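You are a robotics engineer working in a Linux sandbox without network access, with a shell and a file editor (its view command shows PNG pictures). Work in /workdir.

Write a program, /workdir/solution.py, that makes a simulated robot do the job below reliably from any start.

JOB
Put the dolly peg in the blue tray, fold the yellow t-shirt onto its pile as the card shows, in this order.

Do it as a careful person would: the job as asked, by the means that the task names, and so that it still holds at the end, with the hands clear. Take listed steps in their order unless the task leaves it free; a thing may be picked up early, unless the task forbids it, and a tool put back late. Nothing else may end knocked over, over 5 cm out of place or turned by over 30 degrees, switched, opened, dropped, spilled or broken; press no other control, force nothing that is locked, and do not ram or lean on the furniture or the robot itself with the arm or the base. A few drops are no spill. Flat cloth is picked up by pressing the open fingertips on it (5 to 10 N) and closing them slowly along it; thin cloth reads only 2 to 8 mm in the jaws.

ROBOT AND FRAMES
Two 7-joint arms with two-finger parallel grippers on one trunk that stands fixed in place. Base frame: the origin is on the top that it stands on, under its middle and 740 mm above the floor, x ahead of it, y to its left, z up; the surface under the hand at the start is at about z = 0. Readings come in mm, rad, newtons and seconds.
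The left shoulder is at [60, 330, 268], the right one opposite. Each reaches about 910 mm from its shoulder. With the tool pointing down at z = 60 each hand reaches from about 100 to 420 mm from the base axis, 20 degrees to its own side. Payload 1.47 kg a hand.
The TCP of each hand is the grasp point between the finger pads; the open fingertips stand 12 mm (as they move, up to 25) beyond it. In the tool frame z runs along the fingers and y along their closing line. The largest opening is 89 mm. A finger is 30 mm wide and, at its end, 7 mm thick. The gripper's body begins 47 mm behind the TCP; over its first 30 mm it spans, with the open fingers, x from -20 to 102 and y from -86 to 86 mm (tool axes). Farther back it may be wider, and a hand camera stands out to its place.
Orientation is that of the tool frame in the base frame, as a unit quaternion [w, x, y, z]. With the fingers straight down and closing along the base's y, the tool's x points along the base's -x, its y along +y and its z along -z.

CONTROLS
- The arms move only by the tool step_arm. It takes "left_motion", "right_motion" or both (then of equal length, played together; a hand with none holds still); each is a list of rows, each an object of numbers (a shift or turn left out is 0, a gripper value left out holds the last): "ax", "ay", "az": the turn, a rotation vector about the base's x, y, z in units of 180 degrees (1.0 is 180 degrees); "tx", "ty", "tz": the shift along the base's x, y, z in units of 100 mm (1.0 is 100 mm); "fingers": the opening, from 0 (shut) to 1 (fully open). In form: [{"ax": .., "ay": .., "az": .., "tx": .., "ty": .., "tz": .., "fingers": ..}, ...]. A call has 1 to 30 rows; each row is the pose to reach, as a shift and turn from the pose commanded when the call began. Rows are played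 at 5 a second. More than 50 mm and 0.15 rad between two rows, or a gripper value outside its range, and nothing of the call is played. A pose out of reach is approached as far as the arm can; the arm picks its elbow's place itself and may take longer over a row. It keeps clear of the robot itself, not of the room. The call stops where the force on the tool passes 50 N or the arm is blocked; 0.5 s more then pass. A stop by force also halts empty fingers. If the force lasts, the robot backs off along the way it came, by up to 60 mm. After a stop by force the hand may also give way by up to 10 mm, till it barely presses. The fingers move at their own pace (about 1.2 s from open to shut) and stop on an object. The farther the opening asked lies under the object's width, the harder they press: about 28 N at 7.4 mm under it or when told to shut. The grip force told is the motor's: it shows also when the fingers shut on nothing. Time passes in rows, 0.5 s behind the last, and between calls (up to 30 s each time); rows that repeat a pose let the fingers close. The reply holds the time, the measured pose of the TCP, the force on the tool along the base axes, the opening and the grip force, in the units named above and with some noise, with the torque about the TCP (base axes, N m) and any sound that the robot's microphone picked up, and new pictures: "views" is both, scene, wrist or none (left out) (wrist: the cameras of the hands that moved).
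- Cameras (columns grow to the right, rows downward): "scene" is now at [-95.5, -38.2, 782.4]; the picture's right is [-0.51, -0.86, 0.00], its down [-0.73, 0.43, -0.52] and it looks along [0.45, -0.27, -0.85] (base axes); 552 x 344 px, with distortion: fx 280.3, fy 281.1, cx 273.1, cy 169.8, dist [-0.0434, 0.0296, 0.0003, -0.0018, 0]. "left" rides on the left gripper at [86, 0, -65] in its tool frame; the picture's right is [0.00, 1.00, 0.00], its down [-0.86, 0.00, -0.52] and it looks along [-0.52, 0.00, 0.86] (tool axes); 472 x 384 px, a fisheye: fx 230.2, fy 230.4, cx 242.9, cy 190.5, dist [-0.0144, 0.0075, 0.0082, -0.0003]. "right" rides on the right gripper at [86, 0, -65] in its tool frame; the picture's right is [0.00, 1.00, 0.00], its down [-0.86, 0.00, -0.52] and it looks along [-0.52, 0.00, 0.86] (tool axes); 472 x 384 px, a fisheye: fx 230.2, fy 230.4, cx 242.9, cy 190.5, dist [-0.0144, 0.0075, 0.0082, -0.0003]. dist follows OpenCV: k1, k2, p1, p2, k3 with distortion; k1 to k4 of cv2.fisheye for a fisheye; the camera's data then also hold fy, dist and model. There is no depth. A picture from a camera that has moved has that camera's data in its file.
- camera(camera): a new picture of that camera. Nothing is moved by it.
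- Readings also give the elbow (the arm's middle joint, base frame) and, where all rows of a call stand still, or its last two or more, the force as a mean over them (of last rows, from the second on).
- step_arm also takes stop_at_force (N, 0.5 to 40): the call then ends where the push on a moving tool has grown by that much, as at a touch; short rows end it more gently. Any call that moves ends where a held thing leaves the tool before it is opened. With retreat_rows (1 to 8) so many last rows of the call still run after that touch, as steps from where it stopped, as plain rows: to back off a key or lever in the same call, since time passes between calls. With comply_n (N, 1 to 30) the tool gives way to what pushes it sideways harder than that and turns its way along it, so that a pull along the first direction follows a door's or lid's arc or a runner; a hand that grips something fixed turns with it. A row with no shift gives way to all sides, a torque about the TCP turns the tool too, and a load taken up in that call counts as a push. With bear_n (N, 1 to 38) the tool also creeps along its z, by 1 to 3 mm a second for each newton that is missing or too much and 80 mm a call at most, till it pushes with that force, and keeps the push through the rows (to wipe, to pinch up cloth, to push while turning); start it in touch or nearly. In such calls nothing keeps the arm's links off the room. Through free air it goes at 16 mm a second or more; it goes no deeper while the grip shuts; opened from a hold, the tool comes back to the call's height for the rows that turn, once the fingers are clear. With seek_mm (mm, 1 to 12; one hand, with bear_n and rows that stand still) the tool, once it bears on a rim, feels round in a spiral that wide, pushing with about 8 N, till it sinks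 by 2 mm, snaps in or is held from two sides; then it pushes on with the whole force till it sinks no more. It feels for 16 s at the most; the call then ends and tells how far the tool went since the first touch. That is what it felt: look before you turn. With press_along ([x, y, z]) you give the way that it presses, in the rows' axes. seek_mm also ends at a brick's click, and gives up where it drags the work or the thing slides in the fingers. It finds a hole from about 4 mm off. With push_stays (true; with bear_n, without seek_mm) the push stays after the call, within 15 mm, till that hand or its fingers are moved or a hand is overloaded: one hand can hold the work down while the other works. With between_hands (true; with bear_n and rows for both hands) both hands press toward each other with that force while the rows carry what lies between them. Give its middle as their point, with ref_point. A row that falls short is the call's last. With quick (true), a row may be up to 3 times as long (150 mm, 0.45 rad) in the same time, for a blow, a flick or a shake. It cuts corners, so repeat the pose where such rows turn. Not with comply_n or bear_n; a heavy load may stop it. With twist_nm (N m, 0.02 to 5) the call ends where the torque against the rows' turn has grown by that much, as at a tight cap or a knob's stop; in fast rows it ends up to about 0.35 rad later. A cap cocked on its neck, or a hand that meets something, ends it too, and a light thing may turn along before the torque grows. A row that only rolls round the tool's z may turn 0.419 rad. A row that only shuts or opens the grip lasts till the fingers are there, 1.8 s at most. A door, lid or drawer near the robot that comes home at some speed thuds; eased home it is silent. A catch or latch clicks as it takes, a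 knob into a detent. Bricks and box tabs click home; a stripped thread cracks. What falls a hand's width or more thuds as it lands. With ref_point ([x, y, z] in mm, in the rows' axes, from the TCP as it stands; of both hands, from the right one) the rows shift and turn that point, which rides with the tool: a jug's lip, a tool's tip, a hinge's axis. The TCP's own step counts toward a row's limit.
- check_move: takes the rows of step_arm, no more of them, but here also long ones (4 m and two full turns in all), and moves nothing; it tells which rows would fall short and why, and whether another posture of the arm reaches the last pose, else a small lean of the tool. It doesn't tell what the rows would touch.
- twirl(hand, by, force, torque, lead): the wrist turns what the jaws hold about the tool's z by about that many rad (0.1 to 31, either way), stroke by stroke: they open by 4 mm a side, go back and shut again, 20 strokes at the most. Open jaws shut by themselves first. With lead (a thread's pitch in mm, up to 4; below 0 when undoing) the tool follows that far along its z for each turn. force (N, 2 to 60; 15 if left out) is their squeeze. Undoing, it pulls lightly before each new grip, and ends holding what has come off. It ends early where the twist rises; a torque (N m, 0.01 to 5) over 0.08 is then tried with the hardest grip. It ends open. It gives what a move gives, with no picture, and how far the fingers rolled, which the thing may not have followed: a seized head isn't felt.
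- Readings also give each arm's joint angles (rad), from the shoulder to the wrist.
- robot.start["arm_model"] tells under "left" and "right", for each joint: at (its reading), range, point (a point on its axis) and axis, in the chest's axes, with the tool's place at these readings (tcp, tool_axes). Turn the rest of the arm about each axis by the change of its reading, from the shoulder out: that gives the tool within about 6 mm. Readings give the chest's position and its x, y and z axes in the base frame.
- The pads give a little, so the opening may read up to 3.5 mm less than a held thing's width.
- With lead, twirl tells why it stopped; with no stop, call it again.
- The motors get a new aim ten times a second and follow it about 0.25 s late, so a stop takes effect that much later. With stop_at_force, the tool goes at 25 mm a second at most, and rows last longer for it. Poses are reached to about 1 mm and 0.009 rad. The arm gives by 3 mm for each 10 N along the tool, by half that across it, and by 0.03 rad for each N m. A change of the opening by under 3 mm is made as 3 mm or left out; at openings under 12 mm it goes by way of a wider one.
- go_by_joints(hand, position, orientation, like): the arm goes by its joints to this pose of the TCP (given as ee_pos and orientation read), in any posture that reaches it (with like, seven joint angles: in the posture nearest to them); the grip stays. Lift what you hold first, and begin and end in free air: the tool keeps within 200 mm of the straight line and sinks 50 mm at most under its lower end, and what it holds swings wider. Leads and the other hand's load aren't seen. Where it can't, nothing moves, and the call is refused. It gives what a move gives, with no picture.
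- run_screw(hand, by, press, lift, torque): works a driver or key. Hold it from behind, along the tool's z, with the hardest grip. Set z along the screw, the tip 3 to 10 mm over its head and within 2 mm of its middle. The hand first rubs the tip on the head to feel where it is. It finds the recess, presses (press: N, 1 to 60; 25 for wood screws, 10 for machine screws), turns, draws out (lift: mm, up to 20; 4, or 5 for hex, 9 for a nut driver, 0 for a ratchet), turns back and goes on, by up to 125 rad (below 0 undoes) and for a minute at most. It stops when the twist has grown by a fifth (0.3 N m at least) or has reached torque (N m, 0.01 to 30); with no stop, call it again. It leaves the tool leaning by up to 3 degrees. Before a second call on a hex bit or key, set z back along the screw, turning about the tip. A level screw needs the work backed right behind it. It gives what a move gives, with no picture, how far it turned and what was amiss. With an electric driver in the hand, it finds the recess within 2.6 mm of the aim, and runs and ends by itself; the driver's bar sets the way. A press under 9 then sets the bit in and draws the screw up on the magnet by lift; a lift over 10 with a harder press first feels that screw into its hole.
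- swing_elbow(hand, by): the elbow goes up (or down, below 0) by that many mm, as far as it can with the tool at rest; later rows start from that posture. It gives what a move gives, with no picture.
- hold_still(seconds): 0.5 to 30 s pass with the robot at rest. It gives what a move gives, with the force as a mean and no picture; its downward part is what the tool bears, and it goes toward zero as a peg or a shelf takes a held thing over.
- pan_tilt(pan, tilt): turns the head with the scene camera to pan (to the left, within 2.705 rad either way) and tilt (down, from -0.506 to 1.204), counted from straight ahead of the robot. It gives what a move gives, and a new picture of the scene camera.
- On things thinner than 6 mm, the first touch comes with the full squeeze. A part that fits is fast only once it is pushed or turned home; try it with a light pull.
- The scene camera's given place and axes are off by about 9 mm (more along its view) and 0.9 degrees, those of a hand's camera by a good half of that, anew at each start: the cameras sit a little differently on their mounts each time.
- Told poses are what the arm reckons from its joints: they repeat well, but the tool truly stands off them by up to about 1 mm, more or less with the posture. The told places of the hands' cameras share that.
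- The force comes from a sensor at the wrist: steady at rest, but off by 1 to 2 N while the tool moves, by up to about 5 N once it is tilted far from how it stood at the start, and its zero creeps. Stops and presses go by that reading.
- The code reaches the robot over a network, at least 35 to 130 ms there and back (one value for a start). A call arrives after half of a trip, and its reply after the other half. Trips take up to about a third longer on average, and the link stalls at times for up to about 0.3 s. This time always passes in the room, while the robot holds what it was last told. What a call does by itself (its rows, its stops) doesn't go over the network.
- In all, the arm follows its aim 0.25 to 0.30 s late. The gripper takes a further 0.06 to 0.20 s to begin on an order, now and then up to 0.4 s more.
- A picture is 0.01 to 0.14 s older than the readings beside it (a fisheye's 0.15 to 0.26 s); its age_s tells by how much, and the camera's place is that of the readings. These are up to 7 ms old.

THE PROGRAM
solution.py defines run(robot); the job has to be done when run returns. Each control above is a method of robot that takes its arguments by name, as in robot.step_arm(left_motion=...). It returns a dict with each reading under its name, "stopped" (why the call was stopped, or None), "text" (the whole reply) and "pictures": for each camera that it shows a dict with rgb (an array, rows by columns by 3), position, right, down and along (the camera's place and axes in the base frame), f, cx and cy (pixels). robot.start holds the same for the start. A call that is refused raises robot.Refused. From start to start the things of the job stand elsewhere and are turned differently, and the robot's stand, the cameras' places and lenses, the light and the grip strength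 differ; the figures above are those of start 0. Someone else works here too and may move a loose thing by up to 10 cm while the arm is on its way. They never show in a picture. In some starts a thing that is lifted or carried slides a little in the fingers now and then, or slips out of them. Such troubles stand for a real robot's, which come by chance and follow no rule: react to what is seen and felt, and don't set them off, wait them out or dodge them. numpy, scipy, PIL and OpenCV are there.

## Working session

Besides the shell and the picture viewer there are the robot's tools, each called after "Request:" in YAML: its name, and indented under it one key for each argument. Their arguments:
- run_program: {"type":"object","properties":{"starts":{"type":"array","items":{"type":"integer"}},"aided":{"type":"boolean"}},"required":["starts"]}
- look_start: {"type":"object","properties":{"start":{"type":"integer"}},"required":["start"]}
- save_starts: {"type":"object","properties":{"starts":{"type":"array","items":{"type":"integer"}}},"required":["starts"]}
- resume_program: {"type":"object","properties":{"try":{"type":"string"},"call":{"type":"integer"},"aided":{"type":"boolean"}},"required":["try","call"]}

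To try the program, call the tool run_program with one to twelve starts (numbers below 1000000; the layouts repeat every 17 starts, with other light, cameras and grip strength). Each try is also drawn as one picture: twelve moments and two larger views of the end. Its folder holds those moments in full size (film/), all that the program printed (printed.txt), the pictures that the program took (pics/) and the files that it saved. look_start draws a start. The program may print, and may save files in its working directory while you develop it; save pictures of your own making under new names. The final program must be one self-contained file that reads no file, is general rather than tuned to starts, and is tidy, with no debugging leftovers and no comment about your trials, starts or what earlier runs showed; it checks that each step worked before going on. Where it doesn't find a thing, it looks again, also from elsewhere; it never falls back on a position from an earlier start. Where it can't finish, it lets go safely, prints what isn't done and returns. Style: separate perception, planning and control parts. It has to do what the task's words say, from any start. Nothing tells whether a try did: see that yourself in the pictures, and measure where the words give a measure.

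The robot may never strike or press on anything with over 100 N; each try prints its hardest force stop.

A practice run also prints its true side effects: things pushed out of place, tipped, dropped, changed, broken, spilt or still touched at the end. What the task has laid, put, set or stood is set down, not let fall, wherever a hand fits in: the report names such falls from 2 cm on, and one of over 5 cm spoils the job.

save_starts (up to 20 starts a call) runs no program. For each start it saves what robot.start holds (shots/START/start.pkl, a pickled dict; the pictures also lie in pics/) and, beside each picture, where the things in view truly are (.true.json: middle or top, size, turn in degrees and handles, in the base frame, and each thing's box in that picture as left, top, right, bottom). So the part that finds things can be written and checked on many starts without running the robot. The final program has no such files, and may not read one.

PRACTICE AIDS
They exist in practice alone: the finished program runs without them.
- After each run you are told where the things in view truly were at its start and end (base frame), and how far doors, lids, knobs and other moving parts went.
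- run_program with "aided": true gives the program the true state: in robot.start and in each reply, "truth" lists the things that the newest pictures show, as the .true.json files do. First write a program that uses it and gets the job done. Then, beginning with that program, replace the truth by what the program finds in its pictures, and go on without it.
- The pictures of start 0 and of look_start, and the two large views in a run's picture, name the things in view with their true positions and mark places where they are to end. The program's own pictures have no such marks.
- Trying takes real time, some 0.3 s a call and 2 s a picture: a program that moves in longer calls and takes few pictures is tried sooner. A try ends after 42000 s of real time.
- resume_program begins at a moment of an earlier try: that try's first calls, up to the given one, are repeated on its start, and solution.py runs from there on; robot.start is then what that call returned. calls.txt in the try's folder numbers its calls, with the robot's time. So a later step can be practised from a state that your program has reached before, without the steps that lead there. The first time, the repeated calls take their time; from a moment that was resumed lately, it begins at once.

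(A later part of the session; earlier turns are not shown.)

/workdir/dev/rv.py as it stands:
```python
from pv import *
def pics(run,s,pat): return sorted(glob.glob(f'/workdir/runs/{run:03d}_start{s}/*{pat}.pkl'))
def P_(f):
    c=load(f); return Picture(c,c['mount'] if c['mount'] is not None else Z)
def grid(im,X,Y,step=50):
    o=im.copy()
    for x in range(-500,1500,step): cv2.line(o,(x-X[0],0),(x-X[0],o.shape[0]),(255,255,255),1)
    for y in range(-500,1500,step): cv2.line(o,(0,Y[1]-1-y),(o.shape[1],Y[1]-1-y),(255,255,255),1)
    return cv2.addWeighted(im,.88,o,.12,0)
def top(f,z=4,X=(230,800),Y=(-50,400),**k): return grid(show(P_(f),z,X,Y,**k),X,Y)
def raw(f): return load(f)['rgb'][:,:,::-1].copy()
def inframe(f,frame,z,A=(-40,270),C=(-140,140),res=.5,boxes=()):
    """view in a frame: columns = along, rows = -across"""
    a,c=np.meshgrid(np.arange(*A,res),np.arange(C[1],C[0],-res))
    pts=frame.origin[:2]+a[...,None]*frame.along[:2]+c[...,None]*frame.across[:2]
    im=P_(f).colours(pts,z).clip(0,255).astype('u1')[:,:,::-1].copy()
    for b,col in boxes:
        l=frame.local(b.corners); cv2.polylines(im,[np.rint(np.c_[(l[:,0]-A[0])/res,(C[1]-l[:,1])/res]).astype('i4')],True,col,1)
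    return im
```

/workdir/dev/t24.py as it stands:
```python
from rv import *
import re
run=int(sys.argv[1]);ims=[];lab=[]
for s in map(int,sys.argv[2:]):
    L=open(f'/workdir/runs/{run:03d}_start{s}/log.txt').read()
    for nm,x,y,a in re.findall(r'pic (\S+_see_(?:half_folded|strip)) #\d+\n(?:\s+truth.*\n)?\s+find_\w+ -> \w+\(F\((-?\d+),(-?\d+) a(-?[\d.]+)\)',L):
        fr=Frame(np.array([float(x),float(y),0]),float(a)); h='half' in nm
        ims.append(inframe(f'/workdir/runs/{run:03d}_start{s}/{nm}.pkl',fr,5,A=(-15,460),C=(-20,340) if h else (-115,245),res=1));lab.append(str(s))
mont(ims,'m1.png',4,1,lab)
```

View /workdir/dev/m1.png

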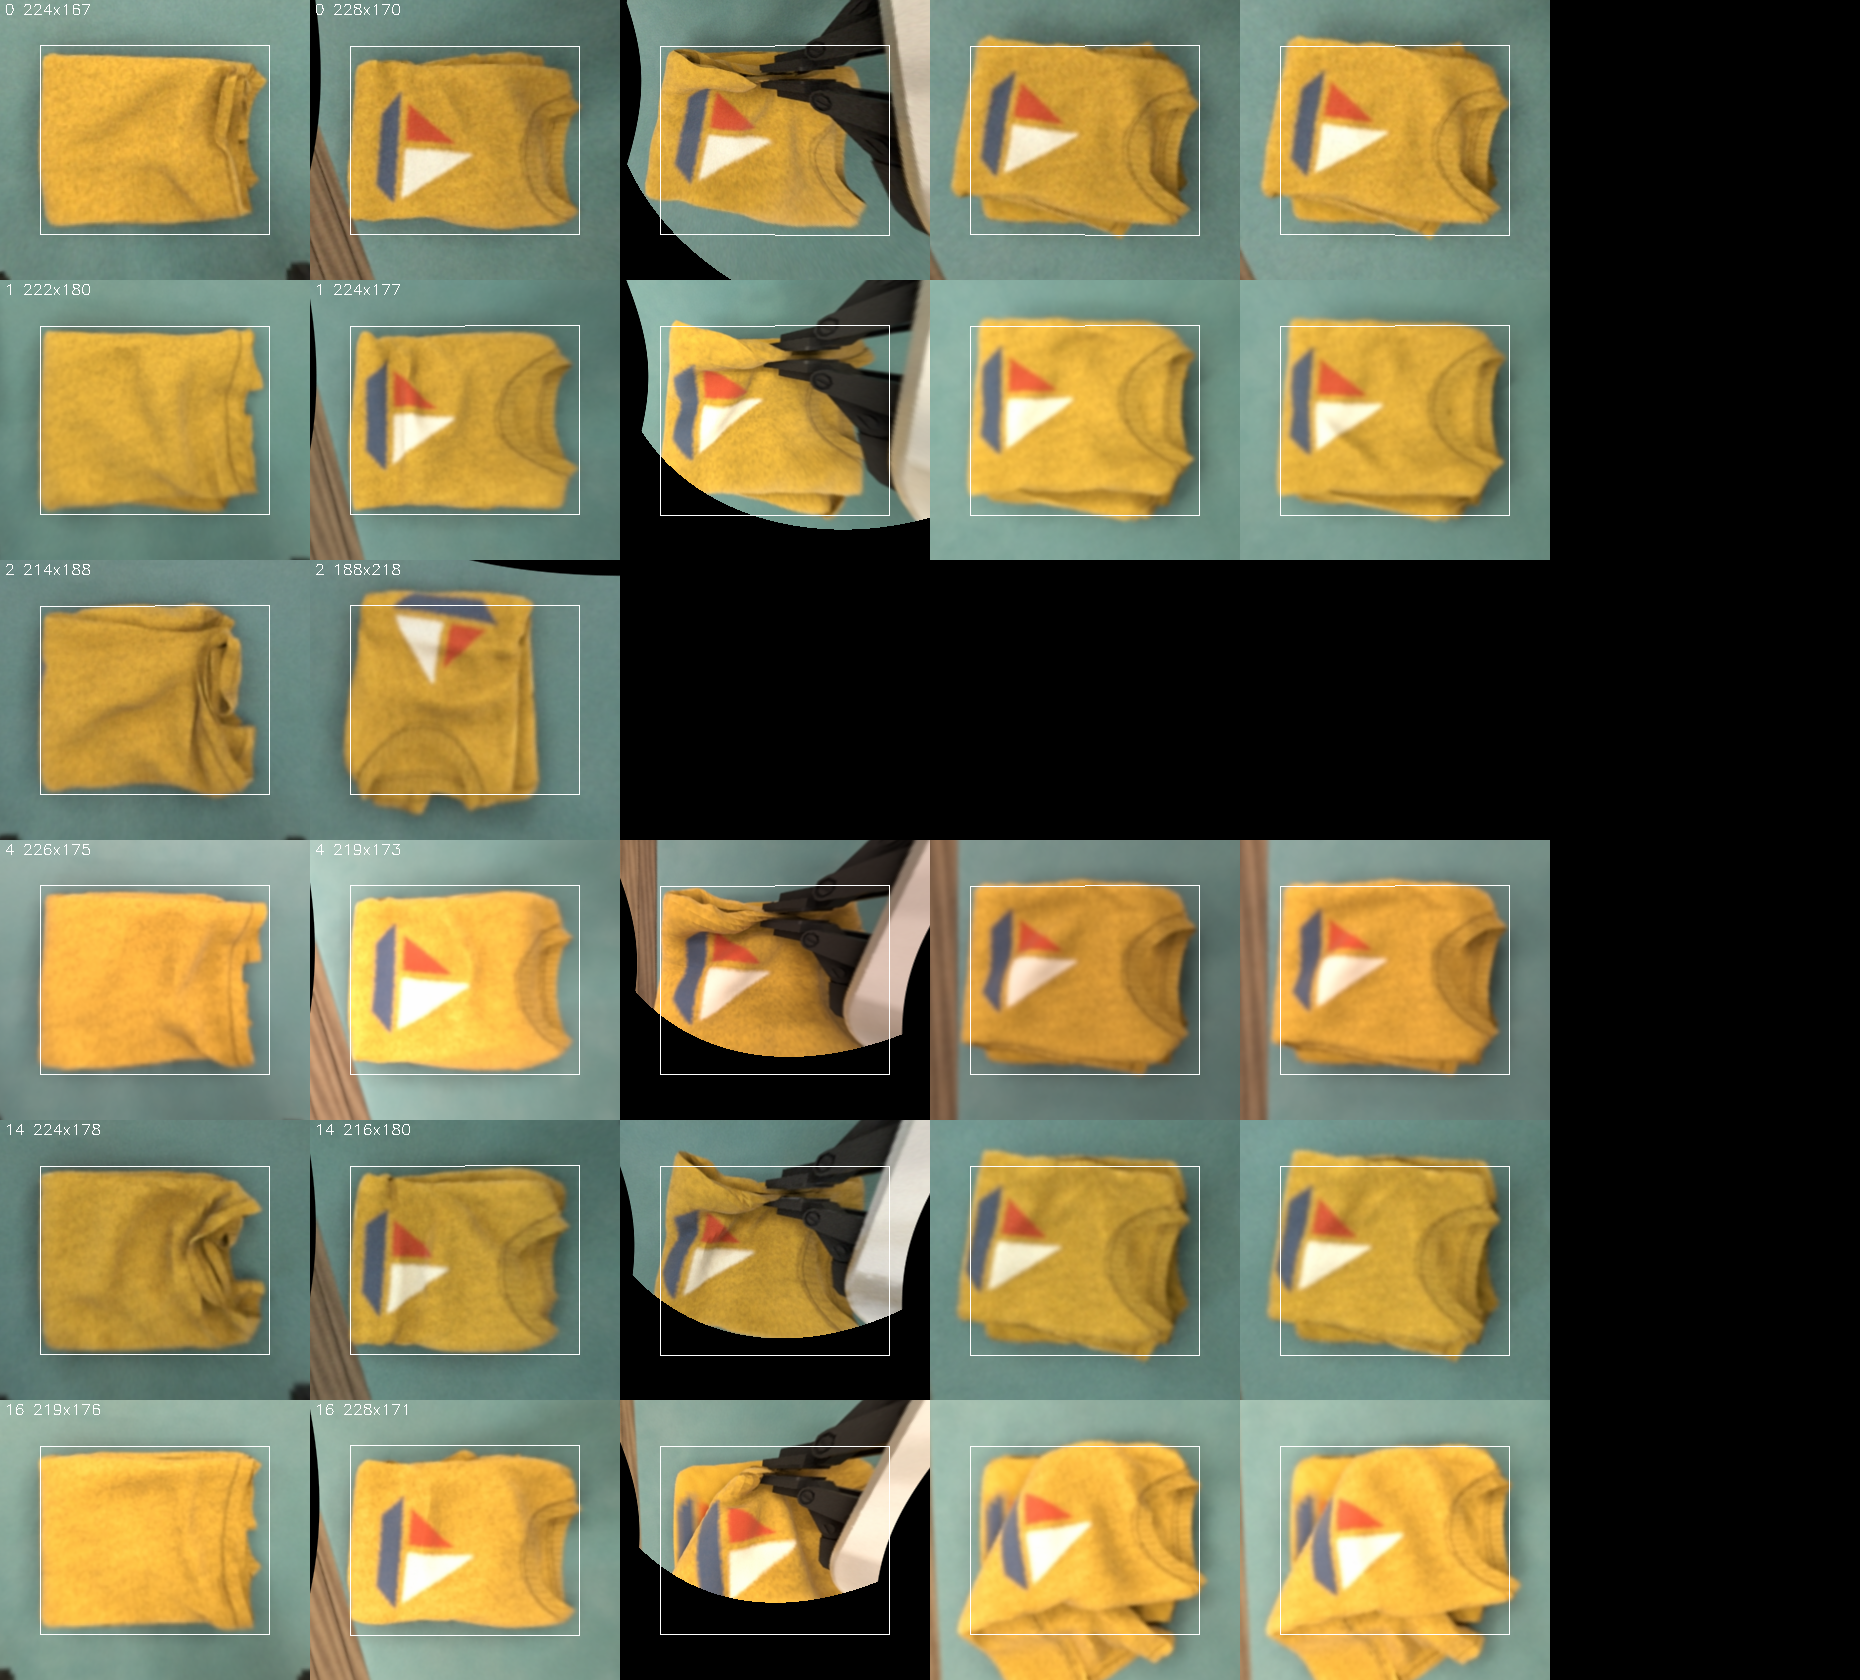

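```bash
cd /workdir/dev; export PYTHONPATH=.:$PYTHONPATH; for s in 2 14 4; do echo "-- $s"; awk '/^== fold_hem/,/HELD fold_hem/' ../runs/025_start$s/log.txt | sed 's/q7=[-0-9.]* eY[-0-9]*//g' | cut -c1-150; done; python t24.py 25 0 1 2 4 14 16
```

```text
-- 2
== fold_hem Box(F(316,149 a-11.1) mid [533. 107.] L443 W161 top6) flank 83
  jump #107 t=149.9 real=1190 l [201 480 250] F[0 0 0] w15.5  | r [317  87 116] F[0 0 0] w88.8 
  jump #108 t=152.8 real=1196 l [341 207 115] F[ 0  1 -1] w15.5  | r [317  87 117] F[0 0 0] w88.8 
    pic 19_fold_hem #110
      truth [[321, 136, 15], [319, 152, 13], [631, 27, 22], [668, 149, 14], [740, 69, 2]] top 35.0
    cloth_shift -> 8.468600273132324
  step #111 t=155.9 real=1220 l [340 207   8] F[0 1 0] w37.6  | r [317  87   6] F[1 0 2] w38.0 
  bear #112 t=157.1 real=1248 l [343 206   5] F[0 0 6] w38.0  | r [317  88   5] F[ 1 -1  7] w38.3 
       torque l [-17. -14.   5.] tilt 0.4 z 4.5 r [14. -1.  3.] tilt 0.5 z 4.7
  bear #113 t=157.9 real=1270 l [343 206   5] F[-2  1  9] w38.0  | r [317  88   5] F[ 1 -1  7] w38.3 
       torque l [ -0. -10.  -3.] tilt 0.8 z 4.6 r [15. -5.  3.] tilt 0.5 z 4.7
  step #114 t=159.3 real=1305 l [344 207   5] F[-1  0  8] w30.4  | r [318  88   5] F[ 2 -2  8] w28.4 
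  step #115 t=160.6 real=1341 l [344 207   6] F[ 1 -1  6] w21.1  | r [317  89   6] F[ 2 -2  8] w18.8 
  step #116 t=161.9 real=1378 l [343 207   6] F[0 0 8] w12.9  | r [318  89   6] F[ 2 -1  7] w12.5 
  step #117 t=163.9 real=1473 l [344 207   5] F[ 1 -1  8] w2.6  | r [317  90   5] F[ 2 -1  8] w4.0 
  step #118 t=164.8 real=1515 l [336 208  23] F[ 0  0 -1] w2.6  | r [316  84  23] F[1 0 0] w4.0 
  step #119 t=165.7 real=1550 l [340 207   9] F[0 1 0] w2.6  | r [316  86   6] F[0 0 3] w4.0 
  step #120 t=167.1 real=1599 l [340 206   9] F[ 0  1 -1] w37.6  | r [316  86   6] F[0 0 3] w4.0 
  step #121 t=168.3 real=1634 l [345 207   8] F[0 1 0] w47.9  | r [316  86   6] F[0 0 3] w4.0 
  bear #122 t=169.5 real=1675 l [345 207   3] F[-1  3  8] w48.8  | r [316  86   6] F[0 0 3] w4.0 
       torque l [22. -5. -9.] tilt 0.1 z 3.0 r [2. 1. 0.] tilt 0.9 z 5.9
  bear #123 t=170.2 real=1701 l [347 206   3] F[1 0 7] w48.5  | r [316  86   6] F[0 0 3] w4.0 
       torque l [-12.  -6.  -1.] tilt -0.6 z 2.8 r [1. 1. 0.] tilt 0.9 z 5.9
  step #124 t=171.6 real=1741 l [349 206   4] F[ 2 -1  6] w39.3  | r [316  86   6] F[0 0 2] w4.0 
  step #125 t=172.9 real=1777 l [350 206   5] F[ 2 -2  6] w30.0  | r [316  86   6] F[0 0 3] w4.0 
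  step #126 t=174.2 real=1812 l [350 206   5] F[ 2 -3  6] w20.8  | r [316  86   6] F[0 0 2] w4.0 
  step #127 t=175.6 real=1864 l [350 206   6] F[ 3 -3  6] w11.6  | r [316  86   6] F[0 0 3] w4.0 
  step #128 t=177.3 real=2009 l [351 206   5] F[ 2 -4  8] w5.0  | r [316  86   6] F[0 0 3] w4.0 
  step #129 t=178.2 real=2076 l [338 208  22] F[ 0  1 -1] w5.0  | r [318  88  26] F[1 0 0] w4.0 
    HELD fold_hem {'left': 5.0, 'right': 4.0}
-- 14
== fold_hem Box(F(299,164 a-13.0) mid [514. 114.] L442 W164 top6) flank 84
  jump #108 t=146.4 real=1107 l [200 479 250] F[0 0 0] w15.6  | r [297 100 116] F[0 0 0] w88.8 
  jump #109 t=149.1 real=1114 l [326 222 115] F[1 0 0] w15.6  | r [297 100 116] F[0 0 0] w88.8 
    pic 19_fold_hem #111
      truth [[300, 141, 8], [303, 165, 12], [607, 31, 26], [643, 159, 13], [718, 71, 2]] top 39.0
    cloth_shift -> 7.387199878692627
  step #112 t=151.7 real=1130 l [326 221   8] F[0 0 0] w37.6  | r [298 100   6] F[0 0 2] w38.4 
  bear #113 t=153.0 real=1160 l [328 221   5] F[ 0 -1  6] w38.4  | r [298 100   4] F[ 1 -1  7] w38.8 
       torque l [-15. -11.   8.] tilt 0.7 z 5.0 r [13.  2.  0.] tilt 0.1 z 4.1
  bear #114 t=153.8 real=1178 l [329 221   5] F[ 0 -1  7] w38.0  | r [298 100   4] F[ 1 -1  7] w38.8 
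       torque l [-3. -3.  4.] tilt 1.3 z 4.7 r [14.  1.  0.] tilt 0.1 z 4.1
  step #115 t=155.0 real=1208 l [330 221   6] F[ 0 -2  8] w28.4  | r [299 101   5] F[ 2 -2  9] w30.4 
  step #116 t=156.3 real=1238 l [329 222   6] F[ 1 -2  7] w22.0  | r [299 101   6] F[ 2 -1  7] w20.8 
  step #117 t=157.6 real=1277 l [329 222   6] F[0 0 9] w12.4  | r [299 101   6] F[ 2 -1  6] w13.2 
  step #118 t=158.8 real=1313 l [330 221   6] F[ 0 -2 10] w2.8  | r [299 101   5] F[ 1 -1  9] w4.0 
  step #119 t=159.7 real=1338 l [321 222  22] F[0 0 0] w2.8  | r [296  96  22] F[0 0 0] w2.8 
  step #120 t=160.5 real=1358 l [326 222  10] F[0 0 0] w2.8  | r [298 100   6] F[-1  0  4] w2.8 
  step #121 t=162.0 real=1404 l [326 222   9] F[0 0 0] w38.0  | r [298 100   6] F[0 1 3] w38.0 
  step #122 t=163.1 real=1450 l [330 221   9] F[0 0 0] w48.0  | r [302  99   4] F[0 0 2] w48.0 
  bear #123 t=164.3 real=1501 l [333 221   4] F[0 0 6] w48.4  | r [302 100   3] F[ 1 -1  8] w48.4 
       torque l [-20.  -7.   8.] tilt 0.4 z 3.7 r [22.  4.  1.] tilt 0.0 z 2.7
  bear #124 t=165.1 real=1533 l [333 220   4] F[ 1 -1  6] w48.8  | r [302 100   3] F[ 0 -1  8] w48.4 
       torque l [-19. -16.   9.] tilt -0.1 z 3.8 r [20.  0.  1.] tilt -0.1 z 2.7
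  step #125 t=166.4 real=1580 l [334 221   5] F[ 0 -1  8] w39.2  | r [302 100   4] F[ 2 -2  8] w39.2 
  step #126 t=167.7 real=1618 l [335 221   6] F[ 1 -2  8] w30.0  | r [303 101   5] F[ 2 -1  8] w30.0 
  step #127 t=169.0 real=1660 l [334 221   7] F[ 1 -1  8] w22.4  | r [303 101   5] F[ 2 -1  8] w22.4 
  step #128 t=170.3 real=1701 l [333 221   7] F[ 0 -1  7] w12.8  | r [302 100   5] F[2 0 7] w13.2 
  step #129 t=171.5 real=1742 l [334 221   6] F[ 1 -2  8] w6.0  | r [303 101   5] F[ 1 -1  9] w4.8 
  step #130 t=172.4 real=1771 l [326 221  22] F[0 0 0] w6.0  | r [300  96  21] F[0 0 0] w4.8 
    HELD fold_hem {'left': 6.0, 'right': 4.8}
-- 4
== fold_hem Box(F(288,159 a-11.8) mid [506. 114.] L445 W164 top6) flank 84
  jump #110 t=152.8 real=1216 l [200 481 250] F[0 0 0] w16.3  | r [288  94 116] F[0 0 0] w88.8 
  jump #111 t=155.5 real=1223 l [314 218 115] F[0 0 0] w16.3  | r [288  94 116] F[0 0 0] w88.8 
    pic 19_fold_hem #113
      truth [[296, 149, 8], [294, 168, 12], [602, 34, 23], [639, 160, 15], [711, 72, 2]] top 41.0
    cloth_shift -> 10.954400062561035
  step #114 t=158.1 real=1238 l [313 218   8] F[0 0 0] w38.4  | r [287  96   6] F[0 0 3] w37.6 
  bear #115 t=159.3 real=1275 l [315 218   4] F[-1  0  6] w38.7  | r [288  96   5] F[ 0 -1  7] w38.1 
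       torque l [-18.   2.   6.] tilt 0.4 z 4.4 r [10.  7.  1.] tilt 0.1 z 4.8
  bear #116 t=160.1 real=1297 l [316 218   4] F[0 0 7] w38.7  | r [288  96   4] F[ 0 -1  8] w38.4 
       torque l [-18.   4.   6.] tilt 0.4 z 4.3 r [21.  8.  3.] tilt 0.0 z 4.4
  step #117 t=161.4 real=1328 l [316 218   5] F[0 0 8] w30.4  | r [288  97   5] F[ 2 -2  7] w30.7 
  step #118 t=162.7 real=1362 l [316 219   6] F[ 0 -1  7] w20.3  | r [288  97   6] F[ 1 -1  7] w19.5 
  step #119 t=164.0 real=1400 l [316 219   6] F[ 1 -2  7] w11.2  | r [288  97   6] F[2 0 6] w12.0 
  step #120 t=165.2 real=1457 l [317 218   5] F[ 0 -1  9] w3.5  | r [288  97   5] F[2 0 8] w4.0 
  step #121 t=166.8 real=1527 l [310 219  24] F[ 0 -1  0] w3.2  | r [287  92  22] F[1 0 0] w3.5 
    HELD fold_hem {'left': 3.2, 'right': 3.5}
```

```bash
cd /workdir; ls; ls src dev runs | head -150; wc -l src/*
```

```text
__pycache__
dev
pics
runs
shots
solution.py
src
start0
dev:
base.py
cam.py
dbg.py
e1.py
e10.py
e11.py
e12.py
e13.py
e14.py
e14q.py
e2.py
e3.py
e4.py
e5.py
e6.py
e7.py
e8.py
e9.py
ed.py
fin.py
ids.py
kin.py
load.txt
m1.png
m2.png
m3.png
map.py
mj.py
mk.sh
mock.py
mont.py
mv.py
old017
old019
old020
old021
p15.py
p16.py
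p20.py
p21.py
p21b.py
p24.py
pics.py
prim.py
pv.py
quiet.py
rv.py
sm.py
solution_014.py
solution_021.py
strip.py
t.py
t10.py
t11.py
t12.py
t13.py
t14.py
t15.py
t16.py
t17.py
t18.py
t19.py
t2.py
t20.py
t21.py
t22.py
t23.py
t24.py
t3.py
t4.py
t5.py
t6.py
t7.py
t8.py
t9.py
t9b.py
tb.py
tp.py
viz.py

runs:
002_start1
003_start0
004_start0
005_start0
006_start0
006_start2
007_start0
007_start12
007_start2
007_start3
007_start4
007_start7
007_start8
007_start9
008_start0
008_start1
008_start12
008_start13
008_start2
008_start3
008_start4
008_start5
008_start6
008_start7
008_start8
008_start9
009_start0
009_start1
009_start10
009_start11
009_start13
009_start14
009_start16
009_start2
009_start4
009_start5
009_start6
009_start9
010_start0
010_start1
010_start12
010_start13
010_start2
010_start3
010_start4
010_start5
010_start6
010_start7
010_start8
010_start9
011_start0
011_start1
011_start2
011_start3
011_start4
011_start5
011_start6
011_start8
012_start0
012_start1
012_start13
012_start2
012_start3
012_start4
012_start5
012_start6
012_start7
012_start8
  133 src/a_head.py
  301 src/b_percept.py
  214 src/c_plan.py
  238 src/d_control.py
  238 src/e_job.py
 1124 total
```

```bash
cd /workdir; cat src/a_head.py src/c_plan.py
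```

```text
"""Put the dolly peg in the blue tray, then fold the yellow t-shirt onto its pile.

All places are in the bench frame (mm): x runs along the bench from the tray toward the pile,
y toward the bench's free edge, z up from its top. Angles are in degrees about z.
"""
import math
from contextlib import suppress
from dataclasses import dataclass, replace

import cv2
import numpy as np
from scipy.interpolate import CubicHermiteSpline
from scipy.ndimage import gaussian_filter1d
from scipy.optimize import least_squares
from scipy.spatial import cKDTree
from scipy.spatial.transform import Rotation

BENCH = Rotation.from_euler('z', -45, degrees=True)   # turns bench axes into base axes
UP = np.array([0.0, 0.0, 1.0])
HANDS = ('left', 'right')


class Trouble(Exception):
    """A step could not be done."""


class NotSeen(Trouble):
    """A thing could not be made out in a picture."""


class Stopped(Trouble):
    """The robot ended a move early."""


class Declined(Stopped):
    """The robot refused a move or broke it off."""


class Missed(Trouble):
    """The cloth was not where the hands went for it."""


def heading(angle):
    return np.array([math.cos(math.radians(angle)), math.sin(math.radians(angle)), 0.0])


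def bearing(vector):
    return math.degrees(math.atan2(vector[1], vector[0]))


def nearest_turn(angle, near, period=360):
    """The angle, plus whole periods, that is closest to `near`."""
    return near + (angle - near + period / 2) % period - period / 2


def to_bench(vector):
    return BENCH.inv().apply(np.asarray(vector, float))


def tool_frame(reading, hand):
    """Place and rotation of a hand's TCP in the bench frame."""
    w, x, y, z = reading[hand + '_orientation']
    return to_bench(reading[hand + '_ee_pos']), BENCH.inv() * Rotation.from_quat([x, y, z, w])


@dataclass(frozen=True)
class Frame:
    """Axes on the bench top: `along` at the given angle, `across` to the left of it."""
    origin: np.ndarray
    angle: float

    @property
    def along(self):
        return heading(self.angle)

    @property
    def across(self):
        return heading(self.angle + 90)

    def point(self, along, across=0.0, z=0.0):
        return self.origin * [1, 1, 0] + along * self.along + across * self.across + z * UP

    def local(self, points):
        """(along, across) coordinates of bench points."""
        offset = np.asarray(points)[..., :2] - self.origin[:2]
        return np.stack([offset @ self.along[:2], offset @ self.across[:2]], -1)


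@dataclass(frozen=True)
class Box:
    """A rectangular thing. Its frame stands in the middle of one short edge and points along it."""
    frame: Frame
    length: float
    width: float
    top: float = 0.0

    @property
    def middle(self):
        return self.frame.point(self.length / 2)

    @property
    def corners(self):
        return np.array([self.frame.point(along * self.length, across * self.width)
                         for along, across in ((0, -0.5), (1, -0.5), (1, 0.5), (0, 0.5))])

    def distance(self, points):
        """How far bench points lie outside the rectangle (below 0: inside)."""
        excess = np.abs(self.frame.local(points) - [self.length / 2, 0]) - [self.length / 2, self.width / 2]
        return np.linalg.norm(np.maximum(excess, 0), axis=-1) + np.minimum(excess.max(-1), 0)


@dataclass(frozen=True)
class Folded(Box):
    """The shirt folded to a rectangle. Its frame points to the collar end."""
    flank: float = 0.0    # the offset of its outermost layer on the left, halfway along


@dataclass(frozen=True)
class Shirt:
    """The spread shirt. Its frame stands in the middle of the hem and points to the collar."""
    frame: Frame
    length: float
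    width: float
    shoulder: float      # how far from the hem the shoulder lies, at the line where the side is folded


@dataclass(frozen=True)
class HalfFolded:
    """The shirt with one side folded in. Its frame stands at the hem end of that fold and runs along it."""
    frame: Frame
    length: float
    hem_corner: np.ndarray
    sleeve_tip: np.ndarray


# ================================================================ planning

LEVEL = np.zeros(3)
FLIP_STATION = 565     # the farthest place along the bench where both hands can lay the packet
ROLL_MARGIN = 17       # the wrist can't roll its camera to within this angle of the arm's base


class P:
    ll, ff = 16, 0.8
    aa, ag, ab, als, ars, ah = 20, 50, 1, 20, -3, 10
    ca, cg, cb, ch, ct, cs, ci, cl, cy, cw, cscoop = 13, 38, 0, 43, 22, 18, 19, -4, 9, 2, True
    bl, br, reach = -12, 17, 805
    sa, sg, so, sz, sl, ss, st, sw = 0.48, 30, 25, 22, 15, 36, 5.0, 34
    sp, sh, sc, sx = 10, 85, -30, 4
    moved = 35
    cf, ce = 0.7, 0
    fg, fi, fz, fs, fw, fp, fscoop, fd, fb = 45, 22, 22, 34, 36, 15, (), 0, 4


@dataclass(frozen=True)
class Pose:
    """A hand's pose. The hand's camera sits on the side opposite to `yaw`; the jaws close across it."""
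    tip: np.ndarray             # the fingertips' lowest point
    yaw: float
    lean: np.ndarray = None     # where the fingers point off the vertical, as a vector in degrees
    gap: float = None           # opening of the jaws; None keeps it
    brink: np.ndarray = None    # for a pinch astride a thick edge: the way from the cloth to the bare bench

    def __post_init__(self):
        object.__setattr__(self, 'tip', np.array(self.tip, float))
        object.__setattr__(self, 'lean', LEVEL if self.lean is None else self.lean)

    def moved(self, shift, **changes):
        return replace(self, tip=self.tip + shift, **changes)


@dataclass
class Stroke:
    """One handling of the cloth. For each hand: where it pinches, the legs of its way, and how it lets go."""
    grips: dict
    legs: list
    release: dict
    thickness: dict = None      # the least opening that shows all layers to be held
    inward: np.ndarray = None   # which way a pinch is shifted to take more cloth


def view_of(place, yaw, height):
    """A pose from which the hand's camera sees a place in the clear part of its picture."""
    return Pose(place * [1, 1, 0] + (55 - 0.35 * height) * heading(yaw) + height * UP, yaw)


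def far_view_of(place, shoulder, aside=0.0):
    """A pose from which the hand's camera looks straight down on a far place."""
    outward = bearing(place - shoulder)
    return Pose(Frame(place, outward).point(-45, aside, 270), outward + 180, 28 * heading(outward))


def plan_workspace(tray):
    """Where the shirt is folded: the middle of its hem, clear of the tray and within reach of both hands."""
    frame = Frame(np.array([300.0, 176.0, 0.0]), -15)
    return Frame(frame.point(0) + [max(0.0, frame.local(tray.corners)[:, 0].max() + 46), 0, 0], frame.angle)


def edge_grip(edge, outward, gather, yaw, lean=None):
    """One finger just outside the cloth's edge, the other `gather` mm inside it."""
    gap = gather + 6
    return Pose(edge * [1, 1, 0] + outward * (6 - gap / 2) + UP, yaw, lean, gap)


def scoop(edge, outward, gather, yaw, lean=None):
    """An edge grip that takes all layers: the outer finger slides on the bench."""
    return edge_grip(edge, outward, gather, yaw, lean).moved(4 * UP, brink=outward)


def sweep_off(pose, forward, gap=16, length=45, lead=4):
    """Opens a little and slides on, so that the pinched edge drops flat behind the fingers."""
    steps = ((0.25 * lead, 0), (0.5 * lead, 0), (lead, 0), (max(0.35 * length, lead + 4), 0), (0.7 * length, 0), (length, 2),
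             (length + 3, 25), (0.5 * length, 80))
    return [pose.moved(forward * ahead + UP * up, gap=gap) for ahead, up in steps]


def plan_turn_over(shirt, goal, half):
    """Lifts the shirt by one fold line and lays it face down on `goal`, which also brings that side in."""
    frame = shirt.frame
    span = shirt.shoulder - 24 - P.aa
    grips = {'left': Pose(frame.point(P.aa, half + P.als, 3), frame.angle + 270, P.ab * frame.along, gap=P.ag),
             'right': Pose(frame.point(shirt.shoulder - 18, half + P.ars, 4), frame.angle + 360, 8 * frame.along, gap=30)}

    def both(left, angle, extra=0.0, tilt=0.0):
        right = left + span * heading(angle) - extra * heading(angle + 90)
        return Pose(left, angle + 270), Pose(right, angle + 360, tilt * heading(angle + 90))

    start, end = grips['left'].tip, goal.point(P.aa, 22 - half)
    peeled = start - 110 * frame.across - 35 * frame.along + 196 * UP
    hanging = end + 380 * goal.across + 335 * UP
    swung = (peeled + hanging) / 2 * [1, 1, 0] + 30 * goal.across + 340 * UP
    turn = [both(peeled, frame.angle + 10), both(swung, (frame.angle + 10 + goal.angle) / 2), both(hanging, goal.angle - 2)]
    lay = [both(end + ahead * goal.across + height * UP, goal.angle, extra, tilt)
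           for ahead, height, extra, tilt in ((280, 205, 0, 0), (110, 75, 8, 0), (30, 28, 14, 4), (0, P.ah, 16, 5))]
    legs = [dict(zip(HANDS, map(list, zip(*leg)))) for leg in (turn, lay)]
    left, right = lay[-1]
    release = {'left': sweep_off(left, 0 * UP, 30), 'right': sweep_off(right, -goal.across, 30, 15)}
    return Stroke(grips, legs, release, {'left': 2.9, 'right': 2.5}, frame.along)


def plan_side(shirt, width):
    """Folds the far side over, by its hem corner and its sleeve tip, to leave a strip of this width."""
    frame = shirt.frame
    grips, arcs = {}, {}
    for hand, edge, gather, slack, height, tilt in (('left', shirt.hem_corner + 15 * frame.along, 16, P.bl, 16, 20),
                                                    ('right', shirt.sleeve_tip - 5 * frame.along, 20, P.br, 22, 12)):
        radius = frame.local(edge)[1] - width - slack
        if radius < 20:    # this end is already folded in
            continue
        grips[hand] = edge_grip(edge, frame.across, gather, frame.angle + 180)
        held = replace(grips[hand], gap=None)
        arcs[hand] = [held.moved(-frame.across * radius * (1 - math.cos(part * math.pi))
                                 + UP * (0.75 * radius * math.sin(part * math.pi) + height * part),
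                                 lean=tilt * part * frame.across)
                      for part in (0.3, 0.5, 0.7, 0.86, 1.0)]
    release = {hand: sweep_off(arc[-1], -frame.across) for hand, arc in arcs.items()}
    return Stroke(grips, [arcs], release, dict.fromkeys(HANDS, 1.2), -frame.across)


def corner_pose(frame, half, shoulders, hand, ahead, height, forward=0.0):
    """A hand that holds an edge `half` off its middle, leaning clear of the other hand, with its camera on the outside."""
    if hand == 'left':
        tip = frame.point(ahead, half, height)
        return Pose(tip, min(frame.angle + 270, bearing(tip - shoulders[hand]) + 360 - ROLL_MARGIN), forward * frame.along - P.ll * frame.across)
    tip = frame.point(ahead, -half, height)
    return Pose(tip, max(frame.angle + 85, bearing(tip - shoulders[hand]) + ROLL_MARGIN), forward * frame.along)


def hem_pose(strip, *place, aside=0.0, spread=0.0):
    return corner_pose(strip.frame, strip.width / 2 - P.ci + spread, *place).moved(aside * strip.frame.across)


def plan_hem_lift(strip, shoulders):
    """Raises the hem by its corners and draws the strip back till its collar end is within reach of both hands."""
    grips = {hand: replace(hem_pose(strip, shoulders, hand, P.ca, 1, P.cb), gap=P.cg, brink=-strip.frame.along if P.cscoop and hand == 'left' else None) for hand in HANDS}
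    collar = strip.frame.point(strip.length, strip.width / 2)
    back = max(0.0, np.linalg.norm((collar - shoulders['left'])[:2]) - P.reach)
    leg = {hand: [hem_pose(strip, shoulders, hand, ahead, height, spread=P.cw) for ahead, height in ((35 - back / 2, 80), (64 - back, 100))]
           for hand in HANDS}
    return Stroke(grips, [leg], {}, dict.fromkeys(HANDS, 3.0), strip.frame.along)


def plan_hem_lay(strip, shoulders, collar, length):
    """Lays the raised hem toward the collar end, now at `collar`, to leave a packet of this length."""
    end = collar - (2 * length - strip.length + 31 + 0.75 * P.ch) + P.ce
    way = ((200, 58), (140, 44), (80, 22), (34, 6), (0, 0))
    leg = {hand: [hem_pose(strip, shoulders, hand, end - short, P.ch + P.cf * above, -P.ct * max(1 - short / 175, 0) * (hand == 'right'),
                           aside=P.cy * max(1 - short / 175, 0), spread=P.cw)
                  for short, above in way] for hand in HANDS}
    return Stroke({}, [leg], {hand: sweep_off(path[-1], strip.frame.along, P.cs, 36) for hand, path in leg.items()})


def plan_flip_goal(packet, pile):
    """Where the packet is laid collar side up: within reach of both hands, with one side toward the pile."""
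    last = nearest_turn(pile.frame.angle + 90, 0)
    first = float(np.clip(last, -30, -20))
    middle = pile.middle + (FLIP_STATION - pile.middle[0]) * np.array([1, math.tan(math.radians((first + last) / 2)), 0])
    middle[1] = np.clip(middle[1], 140, 200)
    return Box(Frame(middle - packet.length / 2 * heading(first + 270), first + 270), packet.length, packet.width, packet.top)


def plan_flip(packet, goal, shoulders):
    """Lifts the packet by the corners of its folded edge, turns it as it hangs and lays it down on its other face."""
    frame, last = packet.frame, Frame(goal.frame.origin, goal.frame.angle - 180)
    hanging = packet.length - P.fg / 2 + 4

    def both(way):
        return {hand: [corner_pose(axes, packet.width / 2 - P.fi, shoulders, hand, *place) for axes, *place in way] for hand in HANDS}

    gap = P.fg + 6
    grips = {hand: replace(path[0], gap=gap, brink=-frame.along if hand in P.fscoop else None)
             for hand, path in both([(frame, gap / 2 - 6, 6, P.fb)]).items()}
    run_up = hanging + 85 + P.fd
    midway = Frame((frame.point(90) + last.point(-run_up)) / 2, (frame.angle + last.angle) / 2)
    lift = both([(frame, 45, 90), (frame, 75, 165), (frame, 90, hanging + 12)])
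    turn = both([(midway, 0, hanging + 15), (last, -run_up, hanging + 12)])
    lay = both([(last, -short, height, -P.fp * part) for short, height, part in
                ((run_up - 45, hanging - 35, 0), (160, 115, 0.3), (90, 62, 0.7), (45, P.fz + 10, 1), (20, P.fz, 1))])
    release = {hand: sweep_off(path[-1], last.along, P.fs, P.fw, 10) for hand, path in lay.items()}
    return Stroke(grips, [lift, turn, lay], release, dict.fromkeys(HANDS, 3.0), frame.along)


def plan_stack(packet, pile):
    """Takes the packet by the middle of one side, trails it along the bench and draws it steeply up onto the pile.

    It follows the hand like a trailer, so the way is planned for a point behind the hand.
    """
    first, last = (nearest_turn(box.frame.angle + 90, 0) for box in (packet, pile))
    station, behind = P.sa * packet.length, 60
    grip = scoop(packet.frame.point(station, packet.flank), heading(first), P.sg, first + 270)
    near = Frame(pile.frame.point(station + (pile.length - packet.length) / 2 + P.sx, -packet.width / 2), last)
    hanging = packet.width - P.sg / 2 - 6

    def pose(tip, angle, lean=P.sp):
        return Pose(tip, angle + 270, -lean * heading(angle))

    ends = [grip.tip * [1, 1, 0] - behind * heading(first), near.point(-5 - behind)]
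    span = np.linalg.norm(ends[1] - ends[0])
    axle = CubicHermiteSpline([0, 1], ends, [span * heading(first), span * heading(last)])
    trail = []
    for part, height in ((0.1, 55), (0.3, P.sh), (0.5, P.sh + 8), (0.75, (P.sh + hanging + P.sc) / 2), (1, hanging + P.sc)):
        angle = bearing(axle(part, 1))
        trail.append(pose(axle(part) + behind * heading(angle) + height * UP, angle))
    climb = [pose(near.point(45, 0, pile.top + hanging - 32 + P.sc), last), pose(near.point(100, 0, pile.top + hanging - 66 + 0.7 * P.sc), last)]
    lay = [pose(near.point(138, 0, pile.top + 52), last, P.sl), pose(near.point(packet.width - P.so, 0, pile.top + P.sz), last, P.sl)]
    legs = [{'right': leg} for leg in (trail, climb, lay)]
    return Stroke({'right': grip}, legs, {'right': sweep_off(lay[-1], near.along, P.ss, P.sw, 12)}, {'right': P.st}, -heading(first))
```

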